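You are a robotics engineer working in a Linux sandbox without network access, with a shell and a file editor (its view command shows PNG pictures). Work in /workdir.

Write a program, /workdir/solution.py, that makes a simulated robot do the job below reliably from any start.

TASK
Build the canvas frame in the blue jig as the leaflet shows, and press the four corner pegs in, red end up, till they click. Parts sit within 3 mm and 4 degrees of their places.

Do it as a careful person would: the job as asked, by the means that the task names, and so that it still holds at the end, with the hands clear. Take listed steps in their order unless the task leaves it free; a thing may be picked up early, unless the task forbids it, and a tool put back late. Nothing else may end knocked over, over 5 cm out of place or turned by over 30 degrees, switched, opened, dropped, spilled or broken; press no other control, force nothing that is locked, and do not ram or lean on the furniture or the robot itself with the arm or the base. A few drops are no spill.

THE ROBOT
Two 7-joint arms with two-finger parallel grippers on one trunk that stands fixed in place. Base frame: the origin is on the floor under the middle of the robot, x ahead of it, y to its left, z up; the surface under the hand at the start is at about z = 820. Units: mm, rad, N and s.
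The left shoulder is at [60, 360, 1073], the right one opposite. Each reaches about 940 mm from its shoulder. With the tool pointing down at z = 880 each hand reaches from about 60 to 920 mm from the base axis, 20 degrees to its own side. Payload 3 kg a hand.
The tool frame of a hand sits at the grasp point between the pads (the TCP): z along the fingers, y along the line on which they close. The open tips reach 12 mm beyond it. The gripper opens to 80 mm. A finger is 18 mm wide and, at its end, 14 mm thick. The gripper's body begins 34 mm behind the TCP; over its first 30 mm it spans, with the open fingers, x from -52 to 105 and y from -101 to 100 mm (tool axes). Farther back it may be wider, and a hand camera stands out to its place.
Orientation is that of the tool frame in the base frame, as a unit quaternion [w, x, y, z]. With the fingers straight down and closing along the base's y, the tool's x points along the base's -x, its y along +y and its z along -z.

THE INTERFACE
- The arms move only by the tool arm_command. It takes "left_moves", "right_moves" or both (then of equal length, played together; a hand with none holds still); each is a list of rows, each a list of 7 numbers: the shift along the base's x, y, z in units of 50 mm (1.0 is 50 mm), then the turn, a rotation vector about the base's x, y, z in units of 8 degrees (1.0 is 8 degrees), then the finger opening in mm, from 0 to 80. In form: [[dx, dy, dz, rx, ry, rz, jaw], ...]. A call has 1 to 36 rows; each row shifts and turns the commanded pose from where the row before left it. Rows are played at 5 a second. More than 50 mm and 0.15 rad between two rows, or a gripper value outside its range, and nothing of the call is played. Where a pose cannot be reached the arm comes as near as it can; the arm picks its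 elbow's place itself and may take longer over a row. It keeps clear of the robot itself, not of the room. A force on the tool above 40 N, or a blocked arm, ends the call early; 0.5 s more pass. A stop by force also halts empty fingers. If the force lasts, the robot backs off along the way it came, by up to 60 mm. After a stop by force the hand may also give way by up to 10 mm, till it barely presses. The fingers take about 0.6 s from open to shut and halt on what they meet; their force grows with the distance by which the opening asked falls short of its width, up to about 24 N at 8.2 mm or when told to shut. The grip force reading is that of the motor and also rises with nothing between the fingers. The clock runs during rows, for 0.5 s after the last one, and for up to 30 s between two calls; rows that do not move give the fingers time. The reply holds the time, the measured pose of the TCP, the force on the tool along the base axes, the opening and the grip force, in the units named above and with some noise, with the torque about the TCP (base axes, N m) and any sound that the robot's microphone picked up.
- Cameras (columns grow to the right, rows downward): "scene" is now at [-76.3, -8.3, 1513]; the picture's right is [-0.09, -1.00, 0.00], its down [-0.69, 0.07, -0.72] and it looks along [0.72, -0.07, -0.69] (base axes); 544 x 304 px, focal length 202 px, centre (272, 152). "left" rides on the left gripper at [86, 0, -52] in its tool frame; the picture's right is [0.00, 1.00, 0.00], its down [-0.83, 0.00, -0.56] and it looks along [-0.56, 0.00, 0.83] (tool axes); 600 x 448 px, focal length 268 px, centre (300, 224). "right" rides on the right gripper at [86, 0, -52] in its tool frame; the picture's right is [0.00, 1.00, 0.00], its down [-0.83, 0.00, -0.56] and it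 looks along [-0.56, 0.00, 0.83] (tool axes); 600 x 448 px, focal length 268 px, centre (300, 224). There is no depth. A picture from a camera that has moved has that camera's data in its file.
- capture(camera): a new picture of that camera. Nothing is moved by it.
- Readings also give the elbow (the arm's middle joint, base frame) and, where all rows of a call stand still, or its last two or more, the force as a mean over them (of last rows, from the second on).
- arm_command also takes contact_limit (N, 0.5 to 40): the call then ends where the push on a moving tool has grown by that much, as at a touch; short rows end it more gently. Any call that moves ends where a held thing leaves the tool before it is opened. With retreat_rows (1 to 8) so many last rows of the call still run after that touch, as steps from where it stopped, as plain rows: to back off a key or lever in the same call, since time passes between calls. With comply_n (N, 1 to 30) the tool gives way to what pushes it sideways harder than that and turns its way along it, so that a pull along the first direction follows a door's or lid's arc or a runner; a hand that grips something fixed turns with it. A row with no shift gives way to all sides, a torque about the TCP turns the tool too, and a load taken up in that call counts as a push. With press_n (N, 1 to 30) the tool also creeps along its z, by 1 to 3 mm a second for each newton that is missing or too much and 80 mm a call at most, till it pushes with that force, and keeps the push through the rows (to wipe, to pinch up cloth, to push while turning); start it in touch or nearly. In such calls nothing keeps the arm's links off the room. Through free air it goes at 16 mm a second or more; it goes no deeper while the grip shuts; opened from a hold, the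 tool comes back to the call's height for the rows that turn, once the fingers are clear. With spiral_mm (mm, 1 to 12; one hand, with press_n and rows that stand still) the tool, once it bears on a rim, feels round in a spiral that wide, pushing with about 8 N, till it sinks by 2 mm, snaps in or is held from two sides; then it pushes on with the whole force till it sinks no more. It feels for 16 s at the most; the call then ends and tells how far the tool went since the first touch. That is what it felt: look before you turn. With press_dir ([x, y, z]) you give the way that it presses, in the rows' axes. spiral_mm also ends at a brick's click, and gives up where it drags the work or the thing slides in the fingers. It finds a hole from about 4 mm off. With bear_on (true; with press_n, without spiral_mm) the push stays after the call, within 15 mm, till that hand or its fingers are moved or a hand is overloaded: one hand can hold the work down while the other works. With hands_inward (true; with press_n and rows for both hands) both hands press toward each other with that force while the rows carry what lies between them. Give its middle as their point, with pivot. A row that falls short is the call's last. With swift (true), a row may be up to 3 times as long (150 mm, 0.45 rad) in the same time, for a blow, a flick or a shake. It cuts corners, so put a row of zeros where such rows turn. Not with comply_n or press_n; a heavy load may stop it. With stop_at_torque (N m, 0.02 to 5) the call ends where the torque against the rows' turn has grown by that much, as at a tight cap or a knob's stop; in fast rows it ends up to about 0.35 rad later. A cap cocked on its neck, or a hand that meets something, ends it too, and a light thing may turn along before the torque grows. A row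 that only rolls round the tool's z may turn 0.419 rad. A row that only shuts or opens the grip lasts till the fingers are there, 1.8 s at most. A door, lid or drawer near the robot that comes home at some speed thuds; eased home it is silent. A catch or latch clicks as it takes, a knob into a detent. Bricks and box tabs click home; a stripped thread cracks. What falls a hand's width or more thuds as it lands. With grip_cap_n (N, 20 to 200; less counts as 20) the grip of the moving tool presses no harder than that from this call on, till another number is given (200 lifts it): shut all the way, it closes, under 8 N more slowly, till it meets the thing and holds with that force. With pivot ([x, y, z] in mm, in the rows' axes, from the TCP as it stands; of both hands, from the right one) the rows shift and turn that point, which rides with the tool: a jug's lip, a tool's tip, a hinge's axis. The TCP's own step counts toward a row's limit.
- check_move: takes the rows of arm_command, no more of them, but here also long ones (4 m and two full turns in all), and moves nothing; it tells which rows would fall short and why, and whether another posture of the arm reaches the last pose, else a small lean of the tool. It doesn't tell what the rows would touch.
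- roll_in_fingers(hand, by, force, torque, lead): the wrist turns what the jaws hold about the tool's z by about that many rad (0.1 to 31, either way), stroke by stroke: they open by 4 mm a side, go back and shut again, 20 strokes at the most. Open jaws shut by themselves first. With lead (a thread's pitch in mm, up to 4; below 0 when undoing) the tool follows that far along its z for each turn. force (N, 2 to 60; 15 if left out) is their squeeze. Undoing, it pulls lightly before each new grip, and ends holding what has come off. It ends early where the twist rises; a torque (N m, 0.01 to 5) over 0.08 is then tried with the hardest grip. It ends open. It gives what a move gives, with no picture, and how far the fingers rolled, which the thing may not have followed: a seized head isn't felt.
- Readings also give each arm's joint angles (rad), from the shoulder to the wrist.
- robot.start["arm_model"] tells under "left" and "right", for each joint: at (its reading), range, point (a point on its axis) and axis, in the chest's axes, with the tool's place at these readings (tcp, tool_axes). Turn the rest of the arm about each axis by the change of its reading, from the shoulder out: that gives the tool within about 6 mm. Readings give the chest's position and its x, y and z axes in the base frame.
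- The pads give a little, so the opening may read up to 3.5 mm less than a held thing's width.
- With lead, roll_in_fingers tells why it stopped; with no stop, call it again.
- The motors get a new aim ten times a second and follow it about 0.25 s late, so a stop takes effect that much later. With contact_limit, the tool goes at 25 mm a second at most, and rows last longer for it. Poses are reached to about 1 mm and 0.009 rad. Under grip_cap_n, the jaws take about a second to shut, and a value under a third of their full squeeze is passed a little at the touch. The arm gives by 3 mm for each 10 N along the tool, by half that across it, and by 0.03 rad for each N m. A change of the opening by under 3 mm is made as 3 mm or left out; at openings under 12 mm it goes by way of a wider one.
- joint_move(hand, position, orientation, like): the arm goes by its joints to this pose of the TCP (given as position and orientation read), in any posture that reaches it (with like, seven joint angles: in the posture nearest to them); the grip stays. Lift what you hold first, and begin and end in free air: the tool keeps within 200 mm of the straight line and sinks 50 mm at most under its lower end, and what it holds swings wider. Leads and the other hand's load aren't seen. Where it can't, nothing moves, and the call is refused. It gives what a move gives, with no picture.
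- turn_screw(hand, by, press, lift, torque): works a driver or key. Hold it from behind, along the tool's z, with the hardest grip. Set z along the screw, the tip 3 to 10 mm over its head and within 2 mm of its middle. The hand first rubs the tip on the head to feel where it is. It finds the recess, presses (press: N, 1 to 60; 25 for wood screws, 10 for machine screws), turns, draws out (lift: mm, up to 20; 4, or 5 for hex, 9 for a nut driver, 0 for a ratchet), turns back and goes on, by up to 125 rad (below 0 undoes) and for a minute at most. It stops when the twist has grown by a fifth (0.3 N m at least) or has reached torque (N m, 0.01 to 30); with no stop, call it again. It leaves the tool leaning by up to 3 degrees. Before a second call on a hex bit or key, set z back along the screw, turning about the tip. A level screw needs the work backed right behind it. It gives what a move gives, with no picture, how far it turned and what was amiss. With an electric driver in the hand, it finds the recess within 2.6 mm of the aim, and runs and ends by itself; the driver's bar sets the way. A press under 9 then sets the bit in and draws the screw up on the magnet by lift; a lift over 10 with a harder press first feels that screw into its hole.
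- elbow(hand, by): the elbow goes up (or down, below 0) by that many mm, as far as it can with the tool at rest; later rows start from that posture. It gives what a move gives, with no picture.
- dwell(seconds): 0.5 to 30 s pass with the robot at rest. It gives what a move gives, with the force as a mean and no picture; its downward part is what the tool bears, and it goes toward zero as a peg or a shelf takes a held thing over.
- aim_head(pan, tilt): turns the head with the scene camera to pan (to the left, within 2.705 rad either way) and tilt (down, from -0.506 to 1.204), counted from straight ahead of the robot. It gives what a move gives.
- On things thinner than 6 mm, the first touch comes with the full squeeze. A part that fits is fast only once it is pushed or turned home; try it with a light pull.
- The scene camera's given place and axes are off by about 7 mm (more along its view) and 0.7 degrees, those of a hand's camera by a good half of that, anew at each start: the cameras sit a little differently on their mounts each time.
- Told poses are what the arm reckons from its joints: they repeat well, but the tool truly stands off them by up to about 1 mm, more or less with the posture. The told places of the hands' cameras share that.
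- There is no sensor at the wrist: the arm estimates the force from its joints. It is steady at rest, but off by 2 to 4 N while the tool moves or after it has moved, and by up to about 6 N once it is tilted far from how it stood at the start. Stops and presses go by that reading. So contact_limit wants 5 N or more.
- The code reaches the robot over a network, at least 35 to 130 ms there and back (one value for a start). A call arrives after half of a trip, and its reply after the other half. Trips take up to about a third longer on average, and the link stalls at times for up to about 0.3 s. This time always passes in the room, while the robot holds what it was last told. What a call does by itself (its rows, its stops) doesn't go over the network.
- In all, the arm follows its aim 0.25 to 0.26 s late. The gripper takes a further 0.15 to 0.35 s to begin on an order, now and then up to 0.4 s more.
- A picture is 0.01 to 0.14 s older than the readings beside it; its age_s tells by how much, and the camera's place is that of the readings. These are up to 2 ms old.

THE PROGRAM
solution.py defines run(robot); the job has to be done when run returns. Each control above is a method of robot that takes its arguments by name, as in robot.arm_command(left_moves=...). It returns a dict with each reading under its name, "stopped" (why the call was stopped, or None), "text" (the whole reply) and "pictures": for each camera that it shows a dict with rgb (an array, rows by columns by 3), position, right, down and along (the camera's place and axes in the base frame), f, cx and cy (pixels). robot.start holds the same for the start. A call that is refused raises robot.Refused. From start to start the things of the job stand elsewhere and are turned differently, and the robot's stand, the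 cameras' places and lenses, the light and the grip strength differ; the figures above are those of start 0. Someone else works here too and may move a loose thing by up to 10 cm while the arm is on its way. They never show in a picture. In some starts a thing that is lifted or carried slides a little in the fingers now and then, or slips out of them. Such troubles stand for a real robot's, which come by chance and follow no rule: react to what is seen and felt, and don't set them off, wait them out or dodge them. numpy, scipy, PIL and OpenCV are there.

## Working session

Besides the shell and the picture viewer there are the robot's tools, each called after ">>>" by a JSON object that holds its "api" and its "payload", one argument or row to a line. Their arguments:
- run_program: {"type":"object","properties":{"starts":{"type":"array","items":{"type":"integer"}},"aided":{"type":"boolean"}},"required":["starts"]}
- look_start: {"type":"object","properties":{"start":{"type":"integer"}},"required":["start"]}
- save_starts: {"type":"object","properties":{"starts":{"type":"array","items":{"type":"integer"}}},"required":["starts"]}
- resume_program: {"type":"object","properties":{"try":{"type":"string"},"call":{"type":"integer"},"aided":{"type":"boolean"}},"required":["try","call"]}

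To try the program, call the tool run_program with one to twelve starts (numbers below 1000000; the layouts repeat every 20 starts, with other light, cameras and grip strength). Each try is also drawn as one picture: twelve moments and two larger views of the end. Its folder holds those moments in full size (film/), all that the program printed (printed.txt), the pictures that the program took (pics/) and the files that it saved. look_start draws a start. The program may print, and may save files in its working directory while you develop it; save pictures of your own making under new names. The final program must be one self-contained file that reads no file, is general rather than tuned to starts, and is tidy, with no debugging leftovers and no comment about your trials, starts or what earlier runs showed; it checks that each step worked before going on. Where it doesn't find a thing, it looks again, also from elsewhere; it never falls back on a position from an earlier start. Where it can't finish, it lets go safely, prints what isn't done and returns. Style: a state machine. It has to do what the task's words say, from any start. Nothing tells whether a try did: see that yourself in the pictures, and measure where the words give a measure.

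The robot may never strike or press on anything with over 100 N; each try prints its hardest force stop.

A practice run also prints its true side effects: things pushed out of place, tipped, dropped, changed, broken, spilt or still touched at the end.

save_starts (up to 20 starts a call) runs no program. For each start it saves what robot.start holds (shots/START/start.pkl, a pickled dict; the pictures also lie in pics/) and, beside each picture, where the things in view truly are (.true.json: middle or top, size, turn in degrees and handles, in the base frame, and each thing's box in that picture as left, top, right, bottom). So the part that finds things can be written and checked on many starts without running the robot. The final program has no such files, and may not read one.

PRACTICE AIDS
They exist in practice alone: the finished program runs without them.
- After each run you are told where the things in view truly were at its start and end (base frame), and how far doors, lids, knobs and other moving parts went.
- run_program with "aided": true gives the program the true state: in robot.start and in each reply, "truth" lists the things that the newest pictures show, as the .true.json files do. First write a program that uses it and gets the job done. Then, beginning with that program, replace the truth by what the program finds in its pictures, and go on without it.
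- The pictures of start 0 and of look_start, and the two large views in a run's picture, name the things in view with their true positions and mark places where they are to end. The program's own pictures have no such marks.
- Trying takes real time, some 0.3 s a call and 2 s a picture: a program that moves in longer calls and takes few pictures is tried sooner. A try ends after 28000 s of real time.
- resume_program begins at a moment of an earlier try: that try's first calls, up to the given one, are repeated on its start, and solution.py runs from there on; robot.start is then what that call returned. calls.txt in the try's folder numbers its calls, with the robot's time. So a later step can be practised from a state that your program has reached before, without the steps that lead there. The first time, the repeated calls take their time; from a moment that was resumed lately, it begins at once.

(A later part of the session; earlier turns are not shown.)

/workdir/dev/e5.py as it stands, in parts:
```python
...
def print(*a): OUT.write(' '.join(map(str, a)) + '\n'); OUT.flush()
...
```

```bash
cd /workdir && ls -la . dev runs && cat dev/base.py && cat dev/geo.py
```

```text
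.:
total 40
drwxr-xr-x  8 agent agent 4096 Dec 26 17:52 .
drwxr-xr-x 22 root  root  4096 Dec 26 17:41 ..
drwxr-xr-x  2 agent agent 4096 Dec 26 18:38 dev
drwxr-xr-x  2 agent agent 4096 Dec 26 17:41 pics
drwxr-xr-x 24 agent agent 4096 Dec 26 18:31 runs
drwxr-xr-x 22 agent agent 4096 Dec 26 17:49 shots
-rw-r--r--  1 agent agent 6509 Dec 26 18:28 solution.py
drwxr-xr-x  3 agent agent 4096 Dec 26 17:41 start0
drwxr-xr-x  2 agent agent 4096 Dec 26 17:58 view

dev:
total 64
drwxr-xr-x 2 agent agent 4096 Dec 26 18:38 .
drwxr-xr-x 8 agent agent 4096 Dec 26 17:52 ..
-rw-r--r-- 1 agent agent 2645 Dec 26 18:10 base.py
-rw-r--r-- 1 agent agent 1147 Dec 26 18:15 cal11.pkl
-rw-r--r-- 1 agent agent 1340 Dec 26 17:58 cal4.pkl
-rw-r--r-- 1 agent agent 1404 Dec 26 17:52 e1.py
-rw-r--r-- 1 agent agent 4071 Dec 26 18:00 e2.py
-rw-r--r-- 1 agent agent 1720 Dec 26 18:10 e3.py
-rw-r--r-- 1 agent agent 3903 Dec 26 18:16 e4.py
-rw-r--r-- 1 agent agent 3757 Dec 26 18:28 e5.py
-rw-r--r-- 1 agent agent  680 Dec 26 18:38 ev.py
-rw-r--r-- 1 agent agent 2145 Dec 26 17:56 geo.py
-rw-r--r-- 1 agent agent 6400 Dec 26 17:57 measure.py
-rw-r--r-- 1 agent agent 2558 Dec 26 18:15 measure2.py
-rw-r--r-- 1 agent agent  879 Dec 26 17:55 mont.py

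runs:
total 96
drwxr-xr-x 24 agent agent 4096 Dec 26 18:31 .
drwxr-xr-x  8 agent agent 4096 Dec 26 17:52 ..
drwxr-xr-x  3 agent agent 4096 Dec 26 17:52 002_start4
drwxr-xr-x  4 agent agent 4096 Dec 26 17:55 003_start4
drwxr-xr-x  4 agent agent 4096 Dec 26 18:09 004_start4
drwxr-xr-x  4 agent agent 4096 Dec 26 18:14 005_start11
drwxr-xr-x  4 agent agent 4096 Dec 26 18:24 006_start0
drwxr-xr-x  4 agent agent 4096 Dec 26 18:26 006_start1
drwxr-xr-x  4 agent agent 4096 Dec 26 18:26 006_start2
drwxr-xr-x  4 agent agent 4096 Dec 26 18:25 006_start3
drwxr-xr-x  4 agent agent 4096 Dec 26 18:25 006_start5
drwxr-xr-x  4 agent agent 4096 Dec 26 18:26 006_start6
drwxr-xr-x  4 agent agent 4096 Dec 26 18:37 007_start10
drwxr-xr-x  4 agent agent 4096 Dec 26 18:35 007_start12
drwxr-xr-x  4 agent agent 4096 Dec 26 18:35 007_start13
drwxr-xr-x  4 agent agent 4096 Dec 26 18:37 007_start14
drwxr-xr-x  4 agent agent 4096 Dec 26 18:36 007_start15
drwxr-xr-x  4 agent agent 4096 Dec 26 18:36 007_start16
drwxr-xr-x  4 agent agent 4096 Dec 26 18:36 007_start17
drwxr-xr-x  4 agent agent 4096 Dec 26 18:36 007_start18
drwxr-xr-x  4 agent agent 4096 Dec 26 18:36 007_start19
drwxr-xr-x  4 agent agent 4096 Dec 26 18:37 007_start7
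drwxr-xr-x  4 agent agent 4096 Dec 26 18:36 007_start8
drwxr-xr-x  4 agent agent 4096 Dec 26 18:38 007_start9
import numpy as np, pickle, time
from scipy.spatial.transform import Rotation as Rot
np.set_printoptions(suppress=True, linewidth=200, precision=2)
DOWN = np.array([[-1., 0, 0], [0, 1, 0], [0, 0, -1]])
def rotz(a): return Rot.from_rotvec([0, 0, a]).as_matrix()
def roty(a): return Rot.from_rotvec([0, a, 0]).as_matrix()
def rotx(a): return Rot.from_rotvec([a, 0, 0]).as_matrix()
def qmat(q): return Rot.from_quat([q[1], q[2], q[3], q[0]]).as_matrix()
D = np.radians

class Rig:
    def __init__(s, robot):
        s.r = robot; s.last = robot.start; s.jaw = {'left': 80., 'right': 80.}; s.log = []
        s.cmd = {h: s.pose(h) for h in s.jaw}; s.verbose = True
    def pose(s, h): return np.array(s.last[h + '_position'], float), qmat(s.last[h + '_orientation'])
    def rows(s, h, p, R, jaw, step=40., astep=0.13):
        p0, R0 = s.cmd[h]
        d = np.asarray(p, float) - p0; w = Rot.from_matrix(R @ R0.T).as_rotvec()
        n = int(max(1, np.ceil(np.linalg.norm(d) / step), np.ceil(np.linalg.norm(w) / astep)))
        return [[float(v) for v in list(d / n / 50) + list(w / n / D(8)) + [jaw]]] * n
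    def go(s, h, p, R=None, jaw=None, step=40., extra=0, **kw):
        p = np.array(p, float)
        if R is None: R = s.cmd[h][1]
        if jaw is not None: s.jaw[h] = jaw
        rows = s.rows(h, p, R, s.jaw[h], step) + [[0] * 6 + [s.jaw[h]]] * extra
        p0 = s.cmd[h][0]
        for i in range(0, len(rows), 36):
            s.last = s.r.arm_command(**{h + '_moves': rows[i:i + 36]}, **kw)
            if s.last['stopped']: break
        q, Q = s.pose(h)
        s.cmd[h] = (p, R)
        if s.last['stopped']:
            d = p - p0
            s.cmd[h] = (p0 + d * np.clip((q - p0) @ d / max(d @ d, 1e-9), 0, 1), R)
        notes = [l.replace("the force on the tool changed by as much as was asked; the commanded pose now lies on the row's line, as far along as the tool got", 'TOUCH') for l in s.last['text'].split('\n') if not l.startswith(('left_', 'right_', 'chest', 'time', 'left joints', 'right joints', 'head pan'))]
        if s.verbose or notes: print('go', h[0], np.round(p, 1), 'err', np.round(q - p, 1), 'ang', np.round(np.degrees(Rot.from_matrix(Q @ R.T).as_rotvec()), 1), 'F', s.last[h + '_force'], 'w', s.last[h+'_gripper_width'], 't', s.last['time'], *notes)
        return s.last
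    def snap(s, h, tag=''):
        r = s.r.capture(camera=h)
        s.log.append(dict(tag=tag, hand=h, pic=r['pictures'][h], reply={k: v for k, v in r.items() if k != 'pictures'}, before={k: v for k, v in s.last.items() if k != 'pictures'}))
        return r
    def save(s, name='log.pkl'): pickle.dump(s.log, open(name, 'wb'))
import numpy as np, cv2, pickle
from scipy.spatial.transform import Rotation as Rot
from scipy.ndimage import map_coordinates, gaussian_filter
from scipy.optimize import least_squares
class Cam:
    def __init__(s, pic, c=np.zeros(10)):
        R = np.array([pic['right'], pic['down'], pic['along']], float)
        u, _, vt = np.linalg.svd(R); R = u @ vt
        s.t = np.array(pic['position'], float) + R.T @ c[3:6]
        s.R = Rot.from_rotvec(c[:3] * 1e-2).as_matrix() @ R
        s.f = pic['f'] * (1 + c[6] * 1e-2); s.k = c[7] * 1e-2; s.c = np.array([pic['cx'] - .5 + c[8], pic['cy'] - .5 + c[9]])
    def proj(s, P):
        Q = (np.asarray(P, float) - s.t) @ s.R.T
        n = Q[..., :2] / np.maximum(Q[..., 2:], 1e-3)
        return n * (1 + s.k * np.minimum((n ** 2).sum(-1, keepdims=True), 4)) * s.f + s.c
    def ray(s, uv):
        d = (np.asarray(uv, float) - s.c) / s.f; n = d
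        for _ in range(6): n = d / (1 + s.k * (n ** 2).sum(-1, keepdims=True))
        return np.concatenate([n, np.ones_like(n[..., :1])], -1) @ s.R
    def onz(s, uv, z):
        r = s.ray(uv); return s.t + r * ((z - s.t[2]) / r[..., 2:])
def frustum(x0, x1, y0, y1, z0, z1, ins=(0, 0, 0, 0)):
    """convex solid, bottom rectangle and top rectangle inset by ins"""
    a, b, c, d = ins
    V = np.array([[x0, y0, z0], [x1, y0, z0], [x1, y1, z0], [x0, y1, z0], [x0 + a, y0 + c, z1], [x1 - b, y0 + c, z1], [x1 - b, y1 - d, z1], [x0 + a, y1 - d, z1]], float)
    return V
FACES = [(0, 3, 2, 1), (4, 5, 6, 7), (0, 1, 5, 4), (1, 2, 6, 5), (2, 3, 7, 6), (3, 0, 4, 7)]
def planes(V):
    N = np.array([np.cross(V[f[2]] - V[f[0]], V[f[3]] - V[f[1]]) for f in FACES]); N /= np.linalg.norm(N, axis=1, keepdims=True)
    return N, np.array([n @ V[f[0]] for n, f in zip(N, FACES)])
def hidden(P, eye, solids, shrink=0.15):
    out = np.zeros(len(P), bool)
    D = eye - P
    for N, d in solids:
        a = (d - shrink) - P @ N.T; b = D @ N.T
        with np.errstate(divide='ignore', invalid='ignore'): t = a / b
        lo = np.where(b < 0, t, 0).max(1); hi = np.where(b > 0, t, 1).min(1)
        out |= (np.maximum(lo, 0) < np.minimum(hi, 1))
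    return out
```

```bash
cd /workdir && cat dev/measure2.py && cat dev/e5.py && cat dev/mont.py
```

```text
import sys; sys.path.insert(0,'/workdir/dev')
src=open('/workdir/dev/measure.py').read().split("def fit(")[0]
exec(src)
from base import qmat
np.set_printoptions(suppress=True,linewidth=200,precision=2)
_,p=pickle.load(open('dev/cal4.pkl','rb'))
P,T,spec,S=samples(p); sol=[planes(v) for v in S]
out={}
for h in('left','right'):
    ids=[i for i,l in enumerate(L) if l['hand']==h and l['tag'].startswith('cal')]
    def cam(x,j):
        pic=dict(L[ids[j]]['pic']); pic['position']=pic['position']+x[8:11]+x[11+6*j:14+6*j]
        Rv=Rot.from_rotvec(x[14+6*j:17+6*j]*1e-2).as_matrix()
        for k in('right','down','along'): pic[k]=Rv@pic[k]
        return Cam(pic,np.r_[x[:8],0,0])
    x=np.zeros(11+6*len(ids))
    for it,rng in enumerate((12,10,8,6,4,3,2.5,2,1.5,1.5,1.5)):
        obs=[]
        for j,i in enumerate(ids):
            c=cam(x,j); uv=c.proj(P)
            ok=((P-c.t)@c.R[2]>30)&(uv[:,0]>8)&(uv[:,0]<592)&(uv[:,1]>8)&(uv[:,1]<440)&(np.linalg.norm(P-c.t,axis=1)<400)
            if rng>=3: ok&=(np.abs(P[:,1]-J[1])>140)&(P[:,2]>854)|(np.abs(P[:,2]-846-p['t'])<.01)&((np.abs(P[:,0]-J[0])>101.9)|(np.abs(P[:,1]-J[1])>131.9))
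            k=np.where(ok)[0]; k=k[~fing[uv[k,1].astype(int),uv[k,0].astype(int)]]; k=k[~hidden(P[k],c.t,sol)]
            tg=c.proj(P[k]+T[k]*.1)-uv[k]; tg/=np.linalg.norm(tg,axis=1,keepdims=True); n=np.stack([tg[:,1],-tg[:,0]],1)
            d,g=search(IM[i],uv[k],n,rng); good=g>5
            obs.append((k[good],(uv[k]+n*d[:,None])[good],n[good],np.minimum(g[good]/20,1)))
        w=np.r_[[.1]*6,[1000 if it<9 else .1]*2,[.3]*3,np.tile([3,3,3,10,10,10],len(ids))*(1 if it>5 else 100)]
        def res(x):
            r=np.concatenate([((cam(x,j).proj(P[o[0]])-o[1])*o[2]).sum(1)*o[3] for j,o in enumerate(obs)])
            s=rng/4
            return np.r_[np.sign(r)*s*np.sqrt(np.log1p((r/s)**2)),x*w]
        r=least_squares(res,x,max_nfev=6); x=r.x
        if it in(5,8,10): print(h,rng,np.median(np.abs(r.fun)).round(3),x[:11])
        if it==8: out[h]=x.copy()
    print(x[11:].reshape(-1,6))
    A=[];B=[]
    for i in ids:
        R=qmat(L[i]['before'][h+'_orientation']); A.append(np.hstack([R,np.eye(3)])); B.append(L[i]['pic']['position']-L[i]['before'][h+'_position'])
    s=np.linalg.lstsq(np.vstack(A),np.concatenate(B),rcond=None)[0]; print('c,b',s, np.abs(np.vstack(A)@s-np.concatenate(B)).max())
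    print(np.mean([np.array([L[i]['pic'][k] for k in('right','down','along')])@qmat(L[i]['before'][h+'_orientation']) for i in ids],0).round(4).tolist())
pickle.dump(out,open('dev/cal11.pkl','wb'))
SH = {'left': np.array([60, 360.]), 'right': np.array([60, -360.])}
OUT = open('out.txt', 'w')
def print(*a): OUT.write(' '.join(map(str, a)) + '\n'); OUT.flush()
def run(robot):
    g = Rig(robot); g.verbose = False
    J = [t for t in robot.start['truth'] if t['name'] == 'squaring jig'][0]['centre']
    J = np.array([J[0], J[1], 0.])
    def find(r, name, near):
        c = [t for t in r['truth'] if name in t['name']]
        if not c: return None
        t = min(c, key=lambda t: np.linalg.norm(np.array(t['centre'])[:2] - near[:2]))
        return np.array(t['centre']), t['yaw'], t['tilt']
    def park(h): g.go(h, [g.cmd[h][0][0], g.cmd[h][0][1], max(g.cmd[h][0][2], 1000)]); g.go(h, [430, 470 * (1 if h == 'left' else -1), 1020], DOWN)
    def inhand(h, name, tag):
        r = g.last; p = g.pose(h)[0]; f = find(r, name, p - (0, 50 if 'long' in name else 0, 0))
        print('    ', tag, None if f is None else (np.round(f[0] - p, 1), f[1], f[2]), 'w', g.last[h + '_gripper_width'], 't', g.last['time'])
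    def show(r): print('    ALL', [(t['name'][:6], (np.array(t['centre']) - J).astype(int).tolist(), int(t['yaw']), t['tilt']) for t in r['truth'] if any(w in t['name'] for w in ('bar', 'brace', 'peg', 'jig'))])
    park('right')
    cur = None
    jobs = [('long', (-3, 268), (74, 0), 'left'), ('long', (-78, 268), (-74, 0), 'left'), ('brace', (0, -265), (0, 0), 'right'), ('short', (0, -190), (0, 104), 'right'), ('short', (0, -340), (0, -104), 'right'),
            ('peg', (80, 189), (-74, -104), 'left'), ('peg', (80, 241), (74, 104), 'left'), ('peg', (80, 293), (-74, 104), 'left'), ('peg', (80, 345), (74, -104), 'left')]
    for name, src, dst, h in jobs:
        if cur and cur != h: park(cur)
        cur = h
        off = np.array([0, 50.45 if name == 'long' else 0, 0]); y0 = -90 if name in ('long', 'peg') else 0
        s = J + (src[0], src[1], 0); d = J + (dst[0], dst[1], 0) + off
        if np.linalg.norm(d[:2] - SH[h]) > 803: d = J + (0, 50, 0)
        w = {'long': 80, 'peg': 22}.get(name, 55); dz = {'long': 13.5, 'peg': 14}.get(name, 7)
        print(name, src); R = DOWN
        for z in (960, 895, 895):
            g.go(h, np.r_[(s + R @ DOWN @ off)[:2], z], R, w); f = find(g.snap(h, 'pre') if z == 960 else g.last, name, s)
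            if f is None: print('  unseen'); continue
            if np.linalg.norm(f[0][:2] - s[:2]) > 2: print('  MOVED', name, s - J, '->', f[0] - J, f[1], f[2], 'hand z', z, 't', g.last['time']); show(g.last)
            elif z == 895: s = f[0]; break
            s = f[0]; R = rotz(D((f[1] - y0 + 90) % 180 - 90)) @ DOWN if name != 'peg' else DOWN
        if f is None: continue
        p = s + R @ DOWN @ off + (0, 0, dz); p[2] = f[0][2] + dz
        g.go(h, p, R, step=8, contact_limit=10); g.go(h, g.cmd[h][0], R, 0, extra=2, grip_cap_n=200)
        inhand(h, name, 'gripped')
        zc = p[2] + (34 if name != 'peg' else 40)
        g.go(h, np.r_[p[:2], zc], R, step=15); inhand(h, name, 'lifted')
        if g.last[h + '_gripper_width'] > 5:
            g.go(h, np.r_[d[:2], zc], DOWN, step=20); inhand(h, name, 'carried')
        seat = (861 if name != 'peg' else 872) + dz
        if g.last[h + '_gripper_width'] > 5:
            g.go(h, np.r_[d[:2], seat + 17], DOWN); inhand(h, name, 'over')
        if g.last[h + '_gripper_width'] > 5:
            g.go(h, np.r_[d[:2], seat - 8], DOWN, step=3, contact_limit=8); inhand(h, name, 'down')
        else:
            g.go(h, g.cmd[h][0] + (0, 0, 70), DOWN, 80, extra=8); print('  LOST'); show(g.snap(h, 'lost'))
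        g.go(h, g.cmd[h][0], DOWN, {'long': 80, 'peg': 30}.get(name, 45), extra=2)
        g.go(h, np.r_[d[:2], 960], DOWN)
    g.go(cur, J + (-40, 100, 1060), DOWN); show(g.snap(cur, 'end')); park(cur)
    g.save()
import sys,pickle,numpy as np,cv2
def mont(ims,cols,out,scale=1.0):
    ims=[cv2.resize(i,None,fx=scale,fy=scale,interpolation=cv2.INTER_CUBIC if scale>1 else cv2.INTER_AREA) if scale!=1 else i for i in ims]
    h=max(i.shape[0] for i in ims); w=max(i.shape[1] for i in ims)
    ims=[np.pad(i,((0,h-i.shape[0]),(0,w-i.shape[1]),(0,0))) for i in ims]
    while len(ims)%cols: ims.append(np.zeros_like(ims[0]))
    im=np.vstack([np.hstack(ims[i:i+cols]) for i in range(0,len(ims),cols)])
    cv2.imwrite(out,im[:,:,::-1])
if __name__=='__main__':
    L=pickle.load(open(sys.argv[1],'rb'))
    idx=eval(sys.argv[2]); cols=int(sys.argv[3]); sc=float(sys.argv[4])
    ims=[]
    for i in idx:
        im=np.ascontiguousarray(L[i]['pic']['rgb'][::-1,::-1])
        cv2.putText(im,f"{i} {L[i]['tag']}",(5,15),0,0.5,(0,255,0),1)
        ims.append(im)
    mont(ims,cols,'view/m.png',sc)
```

View /workdir/start0/pics/000_left.png

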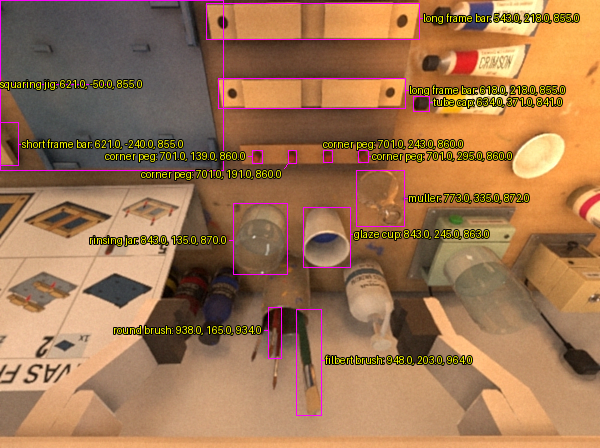

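View /workdir/start0/pics/000_right.png

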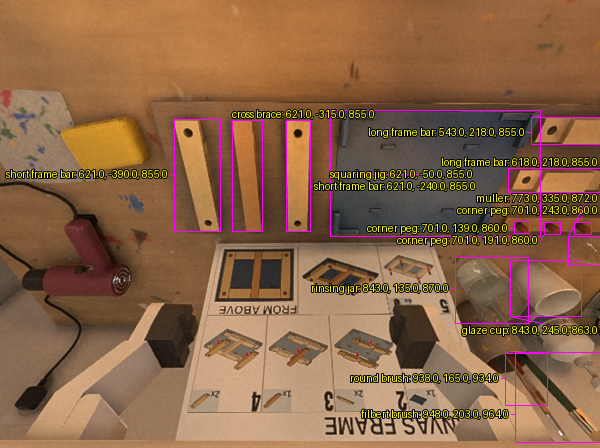

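```bash
cd /workdir && python3 - <<'E'
import pickle
for r in ['004_start4','006_start0','006_start3','007_start13','003_start4','005_start11']:
    L=pickle.load(open(f'runs/{r}/log.pkl','rb'))
    print(r,len(L),[(i,l['tag'],l['hand'][0]) for i,l in enumerate(L)])
E
cat dev/measure.py
```

```text
004_start4 49 [(0, 'pre', 'l'), (1, 'pre2', 'l'), (2, 'held', 'l'), (3, 'over', 'l'), (4, 'down', 'l'), (5, 'after', 'l'), (6, 'pre', 'l'), (7, 'pre2', 'l'), (8, 'held', 'l'), (9, 'over', 'l'), (10, 'down', 'l'), (11, 'after', 'l'), (12, 'pre', 'r'), (13, 'held', 'r'), (14, 'over', 'r'), (15, 'down', 'r'), (16, 'after', 'r'), (17, 'pre', 'r'), (18, 'held', 'r'), (19, 'over', 'r'), (20, 'down', 'r'), (21, 'after', 'r'), (22, 'pre', 'r'), (23, 'held', 'r'), (24, 'over', 'r'), (25, 'down', 'r'), (26, 'after', 'r'), (27, 'pre', 'l'), (28, 'held', 'l'), (29, 'over', 'l'), (30, 'down', 'l'), (31, 'after', 'l'), (32, 'shut', 'l'), (33, 'after', 'l'), (34, 'pre', 'l'), (35, 'held', 'l'), (36, 'over', 'l'), (37, 'down', 'l'), (38, 'after', 'l'), (39, 'shut', 'l'), (40, 'after', 'l'), (41, 'pre', 'l'), (42, 'held', 'l'), (43, 'over', 'l'), (44, 'down', 'l'), (45, 'pushed', 'l'), (46, 'after', 'l'), (47, 'shut', 'l'), (48, 'after', 'l')]
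006_start0 74 [(0, 'survey', 'l'), (1, 'survey', 'r'), (2, 'pre', 'l'), (3, 'pre', 'l'), (4, 'pre', 'l'), (5, 'gripped', 'l'), (6, 'lifted', 'l'), (7, 'carried', 'l'), (8, 'over', 'l'), (9, 'down', 'l'), (10, 'after', 'l'), (11, 'pre', 'l'), (12, 'pre', 'l'), (13, 'pre', 'l'), (14, 'gripped', 'l'), (15, 'lifted', 'l'), (16, 'carried', 'l'), (17, 'over', 'l'), (18, 'down', 'l'), (19, 'after', 'l'), (20, 'pre', 'r'), (21, 'pre', 'r'), (22, 'pre', 'r'), (23, 'gripped', 'r'), (24, 'lifted', 'r'), (25, 'carried', 'r'), (26, 'over', 'r'), (27, 'down', 'r'), (28, 'after', 'r'), (29, 'pre', 'r'), (30, 'pre', 'r'), (31, 'pre', 'r'), (32, 'gripped', 'r'), (33, 'lifted', 'r'), (34, 'carried', 'r'), (35, 'over', 'r'), (36, 'after', 'r'), (37, 'pre', 'r'), (38, 'pre', 'r'), (39, 'pre', 'r'), (40, 'gripped', 'r'), (41, 'lifted', 'r'), (42, 'carried', 'r'), (43, 'over', 'r'), (44, 'down', 'r'), (45, 'after', 'r'), (46, 'pre', 'l'), (47, 'pre', 'l'), (48, 'pre', 'l'), (49, 'gripped', 'l'), (50, 'lifted', 'l'), (51, 'carried', 'l'), (52, 'over', 'l'), (53, 'down', 'l'), (54, 'after', 'l'), (55, 'pre', 'l'), (56, 'pre', 'l'), (57, 'pre', 'l'), (58, 'gripped', 'l'), (59, 'lifted', 'l'), (60, 'carried', 'l'), (61, 'over', 'l'), (62, 'down', 'l'), (63, 'after', 'l'), (64, 'pre', 'l'), (65, 'pre', 'l'), (66, 'pre', 'l'), (67, 'gripped', 'l'), (68, 'lifted', 'l'), (69, 'carried', 'l'), (70, 'over', 'l'), (71, 'down', 'l'), (72, 'after', 'l'), (73, 'end', 'l')]
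006_start3 74 [(0, 'survey', 'l'), (1, 'survey', 'r'), (2, 'pre', 'l'), (3, 'pre', 'l'), (4, 'pre', 'l'), (5, 'gripped', 'l'), (6, 'lifted', 'l'), (7, 'carried', 'l'), (8, 'over', 'l'), (9, 'down', 'l'), (10, 'after', 'l'), (11, 'pre', 'l'), (12, 'pre', 'l'), (13, 'pre', 'l'), (14, 'gripped', 'l'), (15, 'lifted', 'l'), (16, 'carried', 'l'), (17, 'over', 'l'), (18, 'down', 'l'), (19, 'after', 'l'), (20, 'pre', 'r'), (21, 'pre', 'r'), (22, 'pre', 'r'), (23, 'gripped', 'r'), (24, 'lifted', 'r'), (25, 'carried', 'r'), (26, 'over', 'r'), (27, 'down', 'r'), (28, 'after', 'r'), (29, 'pre', 'r'), (30, 'pre', 'r'), (31, 'pre', 'r'), (32, 'gripped', 'r'), (33, 'lifted', 'r'), (34, 'carried', 'r'), (35, 'over', 'r'), (36, 'down', 'r'), (37, 'after', 'r'), (38, 'pre', 'r'), (39, 'pre', 'r'), (40, 'pre', 'r'), (41, 'gripped', 'r'), (42, 'lifted', 'r'), (43, 'carried', 'r'), (44, 'over', 'r'), (45, 'down', 'r'), (46, 'after', 'r'), (47, 'pre', 'l'), (48, 'pre', 'l'), (49, 'pre', 'l'), (50, 'gripped', 'l'), (51, 'lifted', 'l'), (52, 'carried', 'l'), (53, 'over', 'l'), (54, 'after', 'l'), (55, 'pre', 'l'), (56, 'pre', 'l'), (57, 'pre', 'l'), (58, 'gripped', 'l'), (59, 'lifted', 'l'), (60, 'carried', 'l'), (61, 'over', 'l'), (62, 'down', 'l'), (63, 'after', 'l'), (64, 'pre', 'l'), (65, 'pre', 'l'), (66, 'pre', 'l'), (67, 'gripped', 'l'), (68, 'lifted', 'l'), (69, 'carried', 'l'), (70, 'over', 'l'), (71, 'down', 'l'), (72, 'after', 'l'), (73, 'end', 'l')]
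007_start13 12 [(0, 'pre', 'l'), (1, 'pre', 'l'), (2, 'pre', 'r'), (3, 'lost', 'r'), (4, 'pre', 'r'), (5, 'lost', 'r'), (6, 'pre', 'r'), (7, 'pre', 'l'), (8, 'pre', 'l'), (9, 'pre', 'l'), (10, 'pre', 'l'), (11, 'end', 'l')]
003_start4 23 [(0, 'r0', 'r'), (1, 'over', 'l'), (2, 'jig', 'l'), (3, 'jig near', 'l'), (4, 'jig far', 'l'), (5, 'jig90', 'l'), (6, 'jig90b', 'l'), (7, 'long90', 'l'), (8, 'long90b', 'l'), (9, 'long0', 'l'), (10, 'long0b', 'l'), (11, 'peg', 'l'), (12, 'peg2', 'l'), (13, 'up', 'l'), (14, 'over', 'r'), (15, 'short', 'r'), (16, 'short2', 'r'), (17, 'short90', 'r'), (18, 'short90', 'r'), (19, 'short90', 'r'), (20, 'jig', 'r'), (21, 'jig near', 'r'), (22, 'jig far', 'r')]
005_start11 32 [(0, 'still', 'l'), (1, 'still', 'l'), (2, 'still', 'l'), (3, 'w80', 'l'), (4, 'w60', 'l'), (5, 'w40', 'l'), (6, 'w20', 'l'), (7, 'w0', 'l'), (8, 'cal0,0', 'l'), (9, 'cal45,0', 'l'), (10, 'cal-45,0', 'l'), (11, 'cal-90,0', 'l'), (12, 'cal0,25', 'l'), (13, 'cal0,-15', 'l'), (14, 'cal0,0', 'l'), (15, 'cal0,0', 'l'), (16, 'still', 'r'), (17, 'still', 'r'), (18, 'still', 'r'), (19, 'w80', 'r'), (20, 'w60', 'r'), (21, 'w40', 'r'), (22, 'w20', 'r'), (23, 'w0', 'r'), (24, 'cal0,0', 'r'), (25, 'cal45,0', 'r'), (26, 'cal-45,0', 'r'), (27, 'cal90,0', 'r'), (28, 'cal0,25', 'r'), (29, 'cal0,-15', 'r'), (30, 'cal0,0', 'r'), (31, 'cal0,0', 'r')]
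import sys; sys.path.insert(0,'/workdir/dev')
from geo import *
from mont import mont
L=pickle.load(open(sys.argv[1],'rb')); J=np.array(eval(sys.argv[2]),float)
P0=dict(t=5,sf_in=120.8,sf_out=130.5,sf_x0=55,sf_x1=100,sf_top=19,sf_ch=2.5,sf_cv=3,lf_in=90.8,lf_out=99,lf_y0=84,lf_y1=120.8,lf_top=14,lf_ch=2,lf_cv=3,tb_in=50.5,tb_out=57.3,tb_y0=50,tb_y1=70,tb_top=11,tb_ch=2,tb_cv=2,
   lap=9,n0=13.6,n1=87.4,lch=1.5,lcv=3,sh=57.4,hl=104,hs=74,hr=6.5,hrs=6.5,pr=4.5,pz=28,rk_x=12,rk_y=100,rk_t=9)
def chamf(x0,x1,y0,y1,z0,z1,cv,ins):
    return [frustum(x0,x1,y0,y1,z0,z1-cv),frustum(x0,x1,y0,y1,z1-cv,z1,ins)]
def model(p,withjig=True):
    S=[];C=[]
    def add(vs,off,sx=1,sy=1):
        for V in vs:
            V=V*[sx,sy,1]
            if sx*sy<0: V=V[[0,3,2,1,4,7,6,5]]
            S.append(V+J+off+[0,0,846])
    add([frustum(-102,102,-132,132,0,p['t'])],[0,0,0])
    for sx in(1,-1):
        for sy in(1,-1):
            add(chamf(p['sf_x0'],p['sf_x1'],p['sf_in'],p['sf_out'],p['t'],p['sf_top'],p['sf_cv'],[p['sf_ch']]*4),[0,0,0],sx,sy)
            add(chamf(p['lf_in'],p['lf_out'],p['lf_y0'],p['lf_y1'],p['t'],p['lf_top'],p['lf_cv'],[p['lf_ch']]*4),[0,0,0],sx,sy)
            add(chamf(p['tb_in'],p['tb_out'],p['tb_y0'],p['tb_y1'],p['t'],p['tb_top'],p['tb_cv'],[p['tb_ch']]*4),[0,0,0],sx,sy)
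    for x in(-78,-3):
        o=np.array([x,268,0])
        add([frustum(-16,16,-120,120,0,p['lap'])],o)
        for sy in(1,-1):
            add(chamf(-16,16,p['n0'],p['n1'],p['lap'],18,p['lcv'],[0,0,p['lch'],p['lch']]),o,1,sy)
            C.append((J+o+[0,sy*p['hl'],846+p['lap']],p['hr']))
    for y,w in((-190,16),(-265,13),(-340,16)):
        o=np.array([0,y,0])
        add([frustum(-90,90,-w,w,p['lap'],18),frustum(-p['sh'],p['sh'],-w,w,0,p['lap'])],o)
        if w==16:
            for sx in(1,-1): C.append((J+o+[sx*p['hs'],0,864],p['hrs']))
    for y in(189,241,293,345): C.append((J+[80,y,846+p['pz']],p['pr']))
    add([frustum(-p['rk_x'],p['rk_x'],-p['rk_y'],p['rk_y'],0,p['rk_t'])],[80,267,0])
    return S,C
EDG=[(4,5),(5,6),(6,7),(7,4),(0,4),(1,5),(2,6),(3,7),(0,1),(1,2),(2,3),(3,0)]
def samples(p,spec=None):
    S,C=model(p)
    V=np.array(S)
    if spec is None:
        spec=[]
        for i,v in enumerate(S):
            for a,b in EDG:
                l=np.linalg.norm(v[a]-v[b])
                if l<5: continue
                n=max(1,int((l-3)/3))
                for t in (1.5+(np.arange(n)+.5)/n*(l-3))/l: spec.append((i,a,b,t))
        spec=np.array(spec)
    i,a,b=spec[:,:3].astype(int).T; t=spec[:,3:]
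    P=V[i,a]*(1-t)+V[i,b]*t; T=V[i,b]-V[i,a]
    an=np.arange(24)*np.pi/12
    u=np.stack([np.cos(an),np.sin(an),0*an],1); w=np.stack([-np.sin(an),np.cos(an),0*an],1)
    P=np.vstack([P]+[c+r*u for c,r in C]); T=np.vstack([T]+[w for c in C])
    return P,T/np.linalg.norm(T,axis=1,keepdims=True),spec,S
def prep(im):
    return gaussian_filter(np.sqrt(im.astype(np.float32)/255+.01)*255,(0.6,0.6,0))
def search(I,uv,n,rng):
    s=np.arange(-rng-1,rng+1.01,0.25); tg=np.stack([-n[:,1],n[:,0]],1)
    prof=0
    for o in(-1,0,1):
        Q=uv[:,None]+n[:,None]*s[None,:,None]+o*tg[:,None]
        prof=prof+cv2.remap(I,Q[...,0].astype(np.float32),Q[...,1].astype(np.float32),cv2.INTER_CUBIC)/3
    g=np.linalg.norm(prof[:,4:]-prof[:,:-4],axis=2); ss=s[2:-2]
    pk=(g[:,1:-1]>=g[:,:-2])&(g[:,1:-1]>g[:,2:])
    sc=np.where(pk,g[:,1:-1]*np.exp(-.5*(ss[1:-1]/rng*1.2)**2),0); k=sc.argmax(1)+1; r=np.arange(len(k))
    a,b,c=g[r,k-1],g[r,k],g[r,k+1]
    return ss[k]+.25*.5*(a-c)/np.minimum(a-2*b+c,-1e-6),np.where(sc.max(1)>0,b,0)
fing=np.zeros((448,600),bool); fing[305:,:]=True; fing[305:,205:395]=False; fing[425:]=True
IM=[prep(l['pic']['rgb']) for l in L]
cal={'left':np.zeros(10),'right':np.zeros(10)}
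p=dict(P0)
def fit(rng,free,ncal,sel=None,perview=False):
    P,T,spec,S=samples(p); sol=[planes(v) for v in S]; obs=[]
    for i,l in enumerate(L):
        c=Cam(l['pic'],cal[l['hand']]); uv=c.proj(P)
        ok=((P-c.t)@c.R[2]>30)&(uv[:,0]>8)&(uv[:,0]<592)&(uv[:,1]>8)&(uv[:,1]<440)&(np.linalg.norm(P-c.t,axis=1)<400)
        if sel is not None: ok&=sel(P)
        k=np.where(ok)[0]; k=k[~fing[uv[k,1].astype(int),uv[k,0].astype(int)]]; k=k[~hidden(P[k],c.t,sol)]
        if len(k)==0: obs.append(None); continue
        tg=c.proj(P[k]+T[k]*.1)-uv[k]; tg/=np.linalg.norm(tg,axis=1,keepdims=True); n=np.stack([tg[:,1],-tg[:,0]],1)
        d,g=search(IM[i],uv[k],n,rng); good=g>5
        obs.append((k[good],(uv[k]+n*d[:,None])[good],n[good],np.minimum(g[good]/20,1)))
    def res(x,split=False):
        q=dict(p); q.update(zip(free,x[20:])); PP=samples(q,spec)[0] if free else P; out=[]
        for l,o in zip(L,obs):
            if o is None: out.append(np.zeros(0)); continue
            c=Cam(l['pic'],x[:10] if l['hand']=='left' else x[10:20])
            out.append(((c.proj(PP[o[0]])-o[1])*o[2]).sum(1)*o[3])
        if split: return out
        w=np.r_[[.1]*ncal,[300]*(10-ncal)]
        return np.concatenate(out+[x[:10]*w,x[10:20]*w,(x[20:]-[p[k] for k in free])*.3])
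    r=least_squares(res,np.r_[cal['left'],cal['right'],[p[k] for k in free]],loss='soft_l1' if rng>3 else 'cauchy',f_scale=rng/6,max_nfev=8)
    cal['left'],cal['right']=r.x[:10],r.x[10:20]; p.update(zip(free,r.x[20:]))
    print(rng,'med',np.round(np.median(np.abs(r.fun)),3),np.round(cal['left'],2),np.round(cal['right'],2),flush=True)
    return obs,res(r.x,True)
np.set_printoptions(suppress=True,linewidth=200)
top=lambda P:(np.abs(P[:,1]-J[1])>140)&(P[:,2]>854)|(np.abs(P[:,2]-846-p['t'])<.01)&((np.abs(P[:,0]-J[0])>101.9)|(np.abs(P[:,1]-J[1])>131.9))
for rng in(12,10,8,6,4,3): fit(rng,[],6,top)
for rng in(2.5,2,2,1.5,1.5,1.2): fit(rng,list(P0),6)
print({k:round(v,2) for k,v in p.items()})
for rng in(1.5,1.2,1.2): obs,rs=fit(rng,list(P0),10)
print({k:round(v,2) for k,v in p.items()})
print([round(float(np.median(np.abs(r))),2) for r in rs if len(r)])
pickle.dump((cal,p),open('dev/cal4.pkl','wb'))
ims=[]
P,T,spec,S=samples(p)
for i in(3,6,10,18):
    s=3; im=cv2.resize((255*(L[i]['pic']['rgb']/255.)**.6).astype(np.uint8),None,fx=s,fy=s,interpolation=cv2.INTER_CUBIC)
    c=Cam(L[i]['pic'],cal[L[i]['hand']]); k=np.where(((P-c.t)@c.R[2]>30)&~hidden(P,c.t,[planes(v) for v in S]))[0]
    for u,v in (c.proj(P[k])+.5)*s-.5:
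        if 0<u<2000 and 0<v<2000: cv2.circle(im,(int(round(u)),int(round(v))),1,(0,255,0),-1)
    cv2.imwrite(f'view/o{i}.png',im[::-1,::-1,::-1])
```

```bash
cd /workdir && python3 dev/mont.py runs/006_start0/log.pkl "[0,1,2,4,8,9,22,26,35]" 3 1.0 && cp view/m.png view/m1.png && python3 dev/mont.py runs/006_start0/log.pkl "[27,43,45,46,48,50,52,53,54]" 3 1.0
```

```text
(no output)
```

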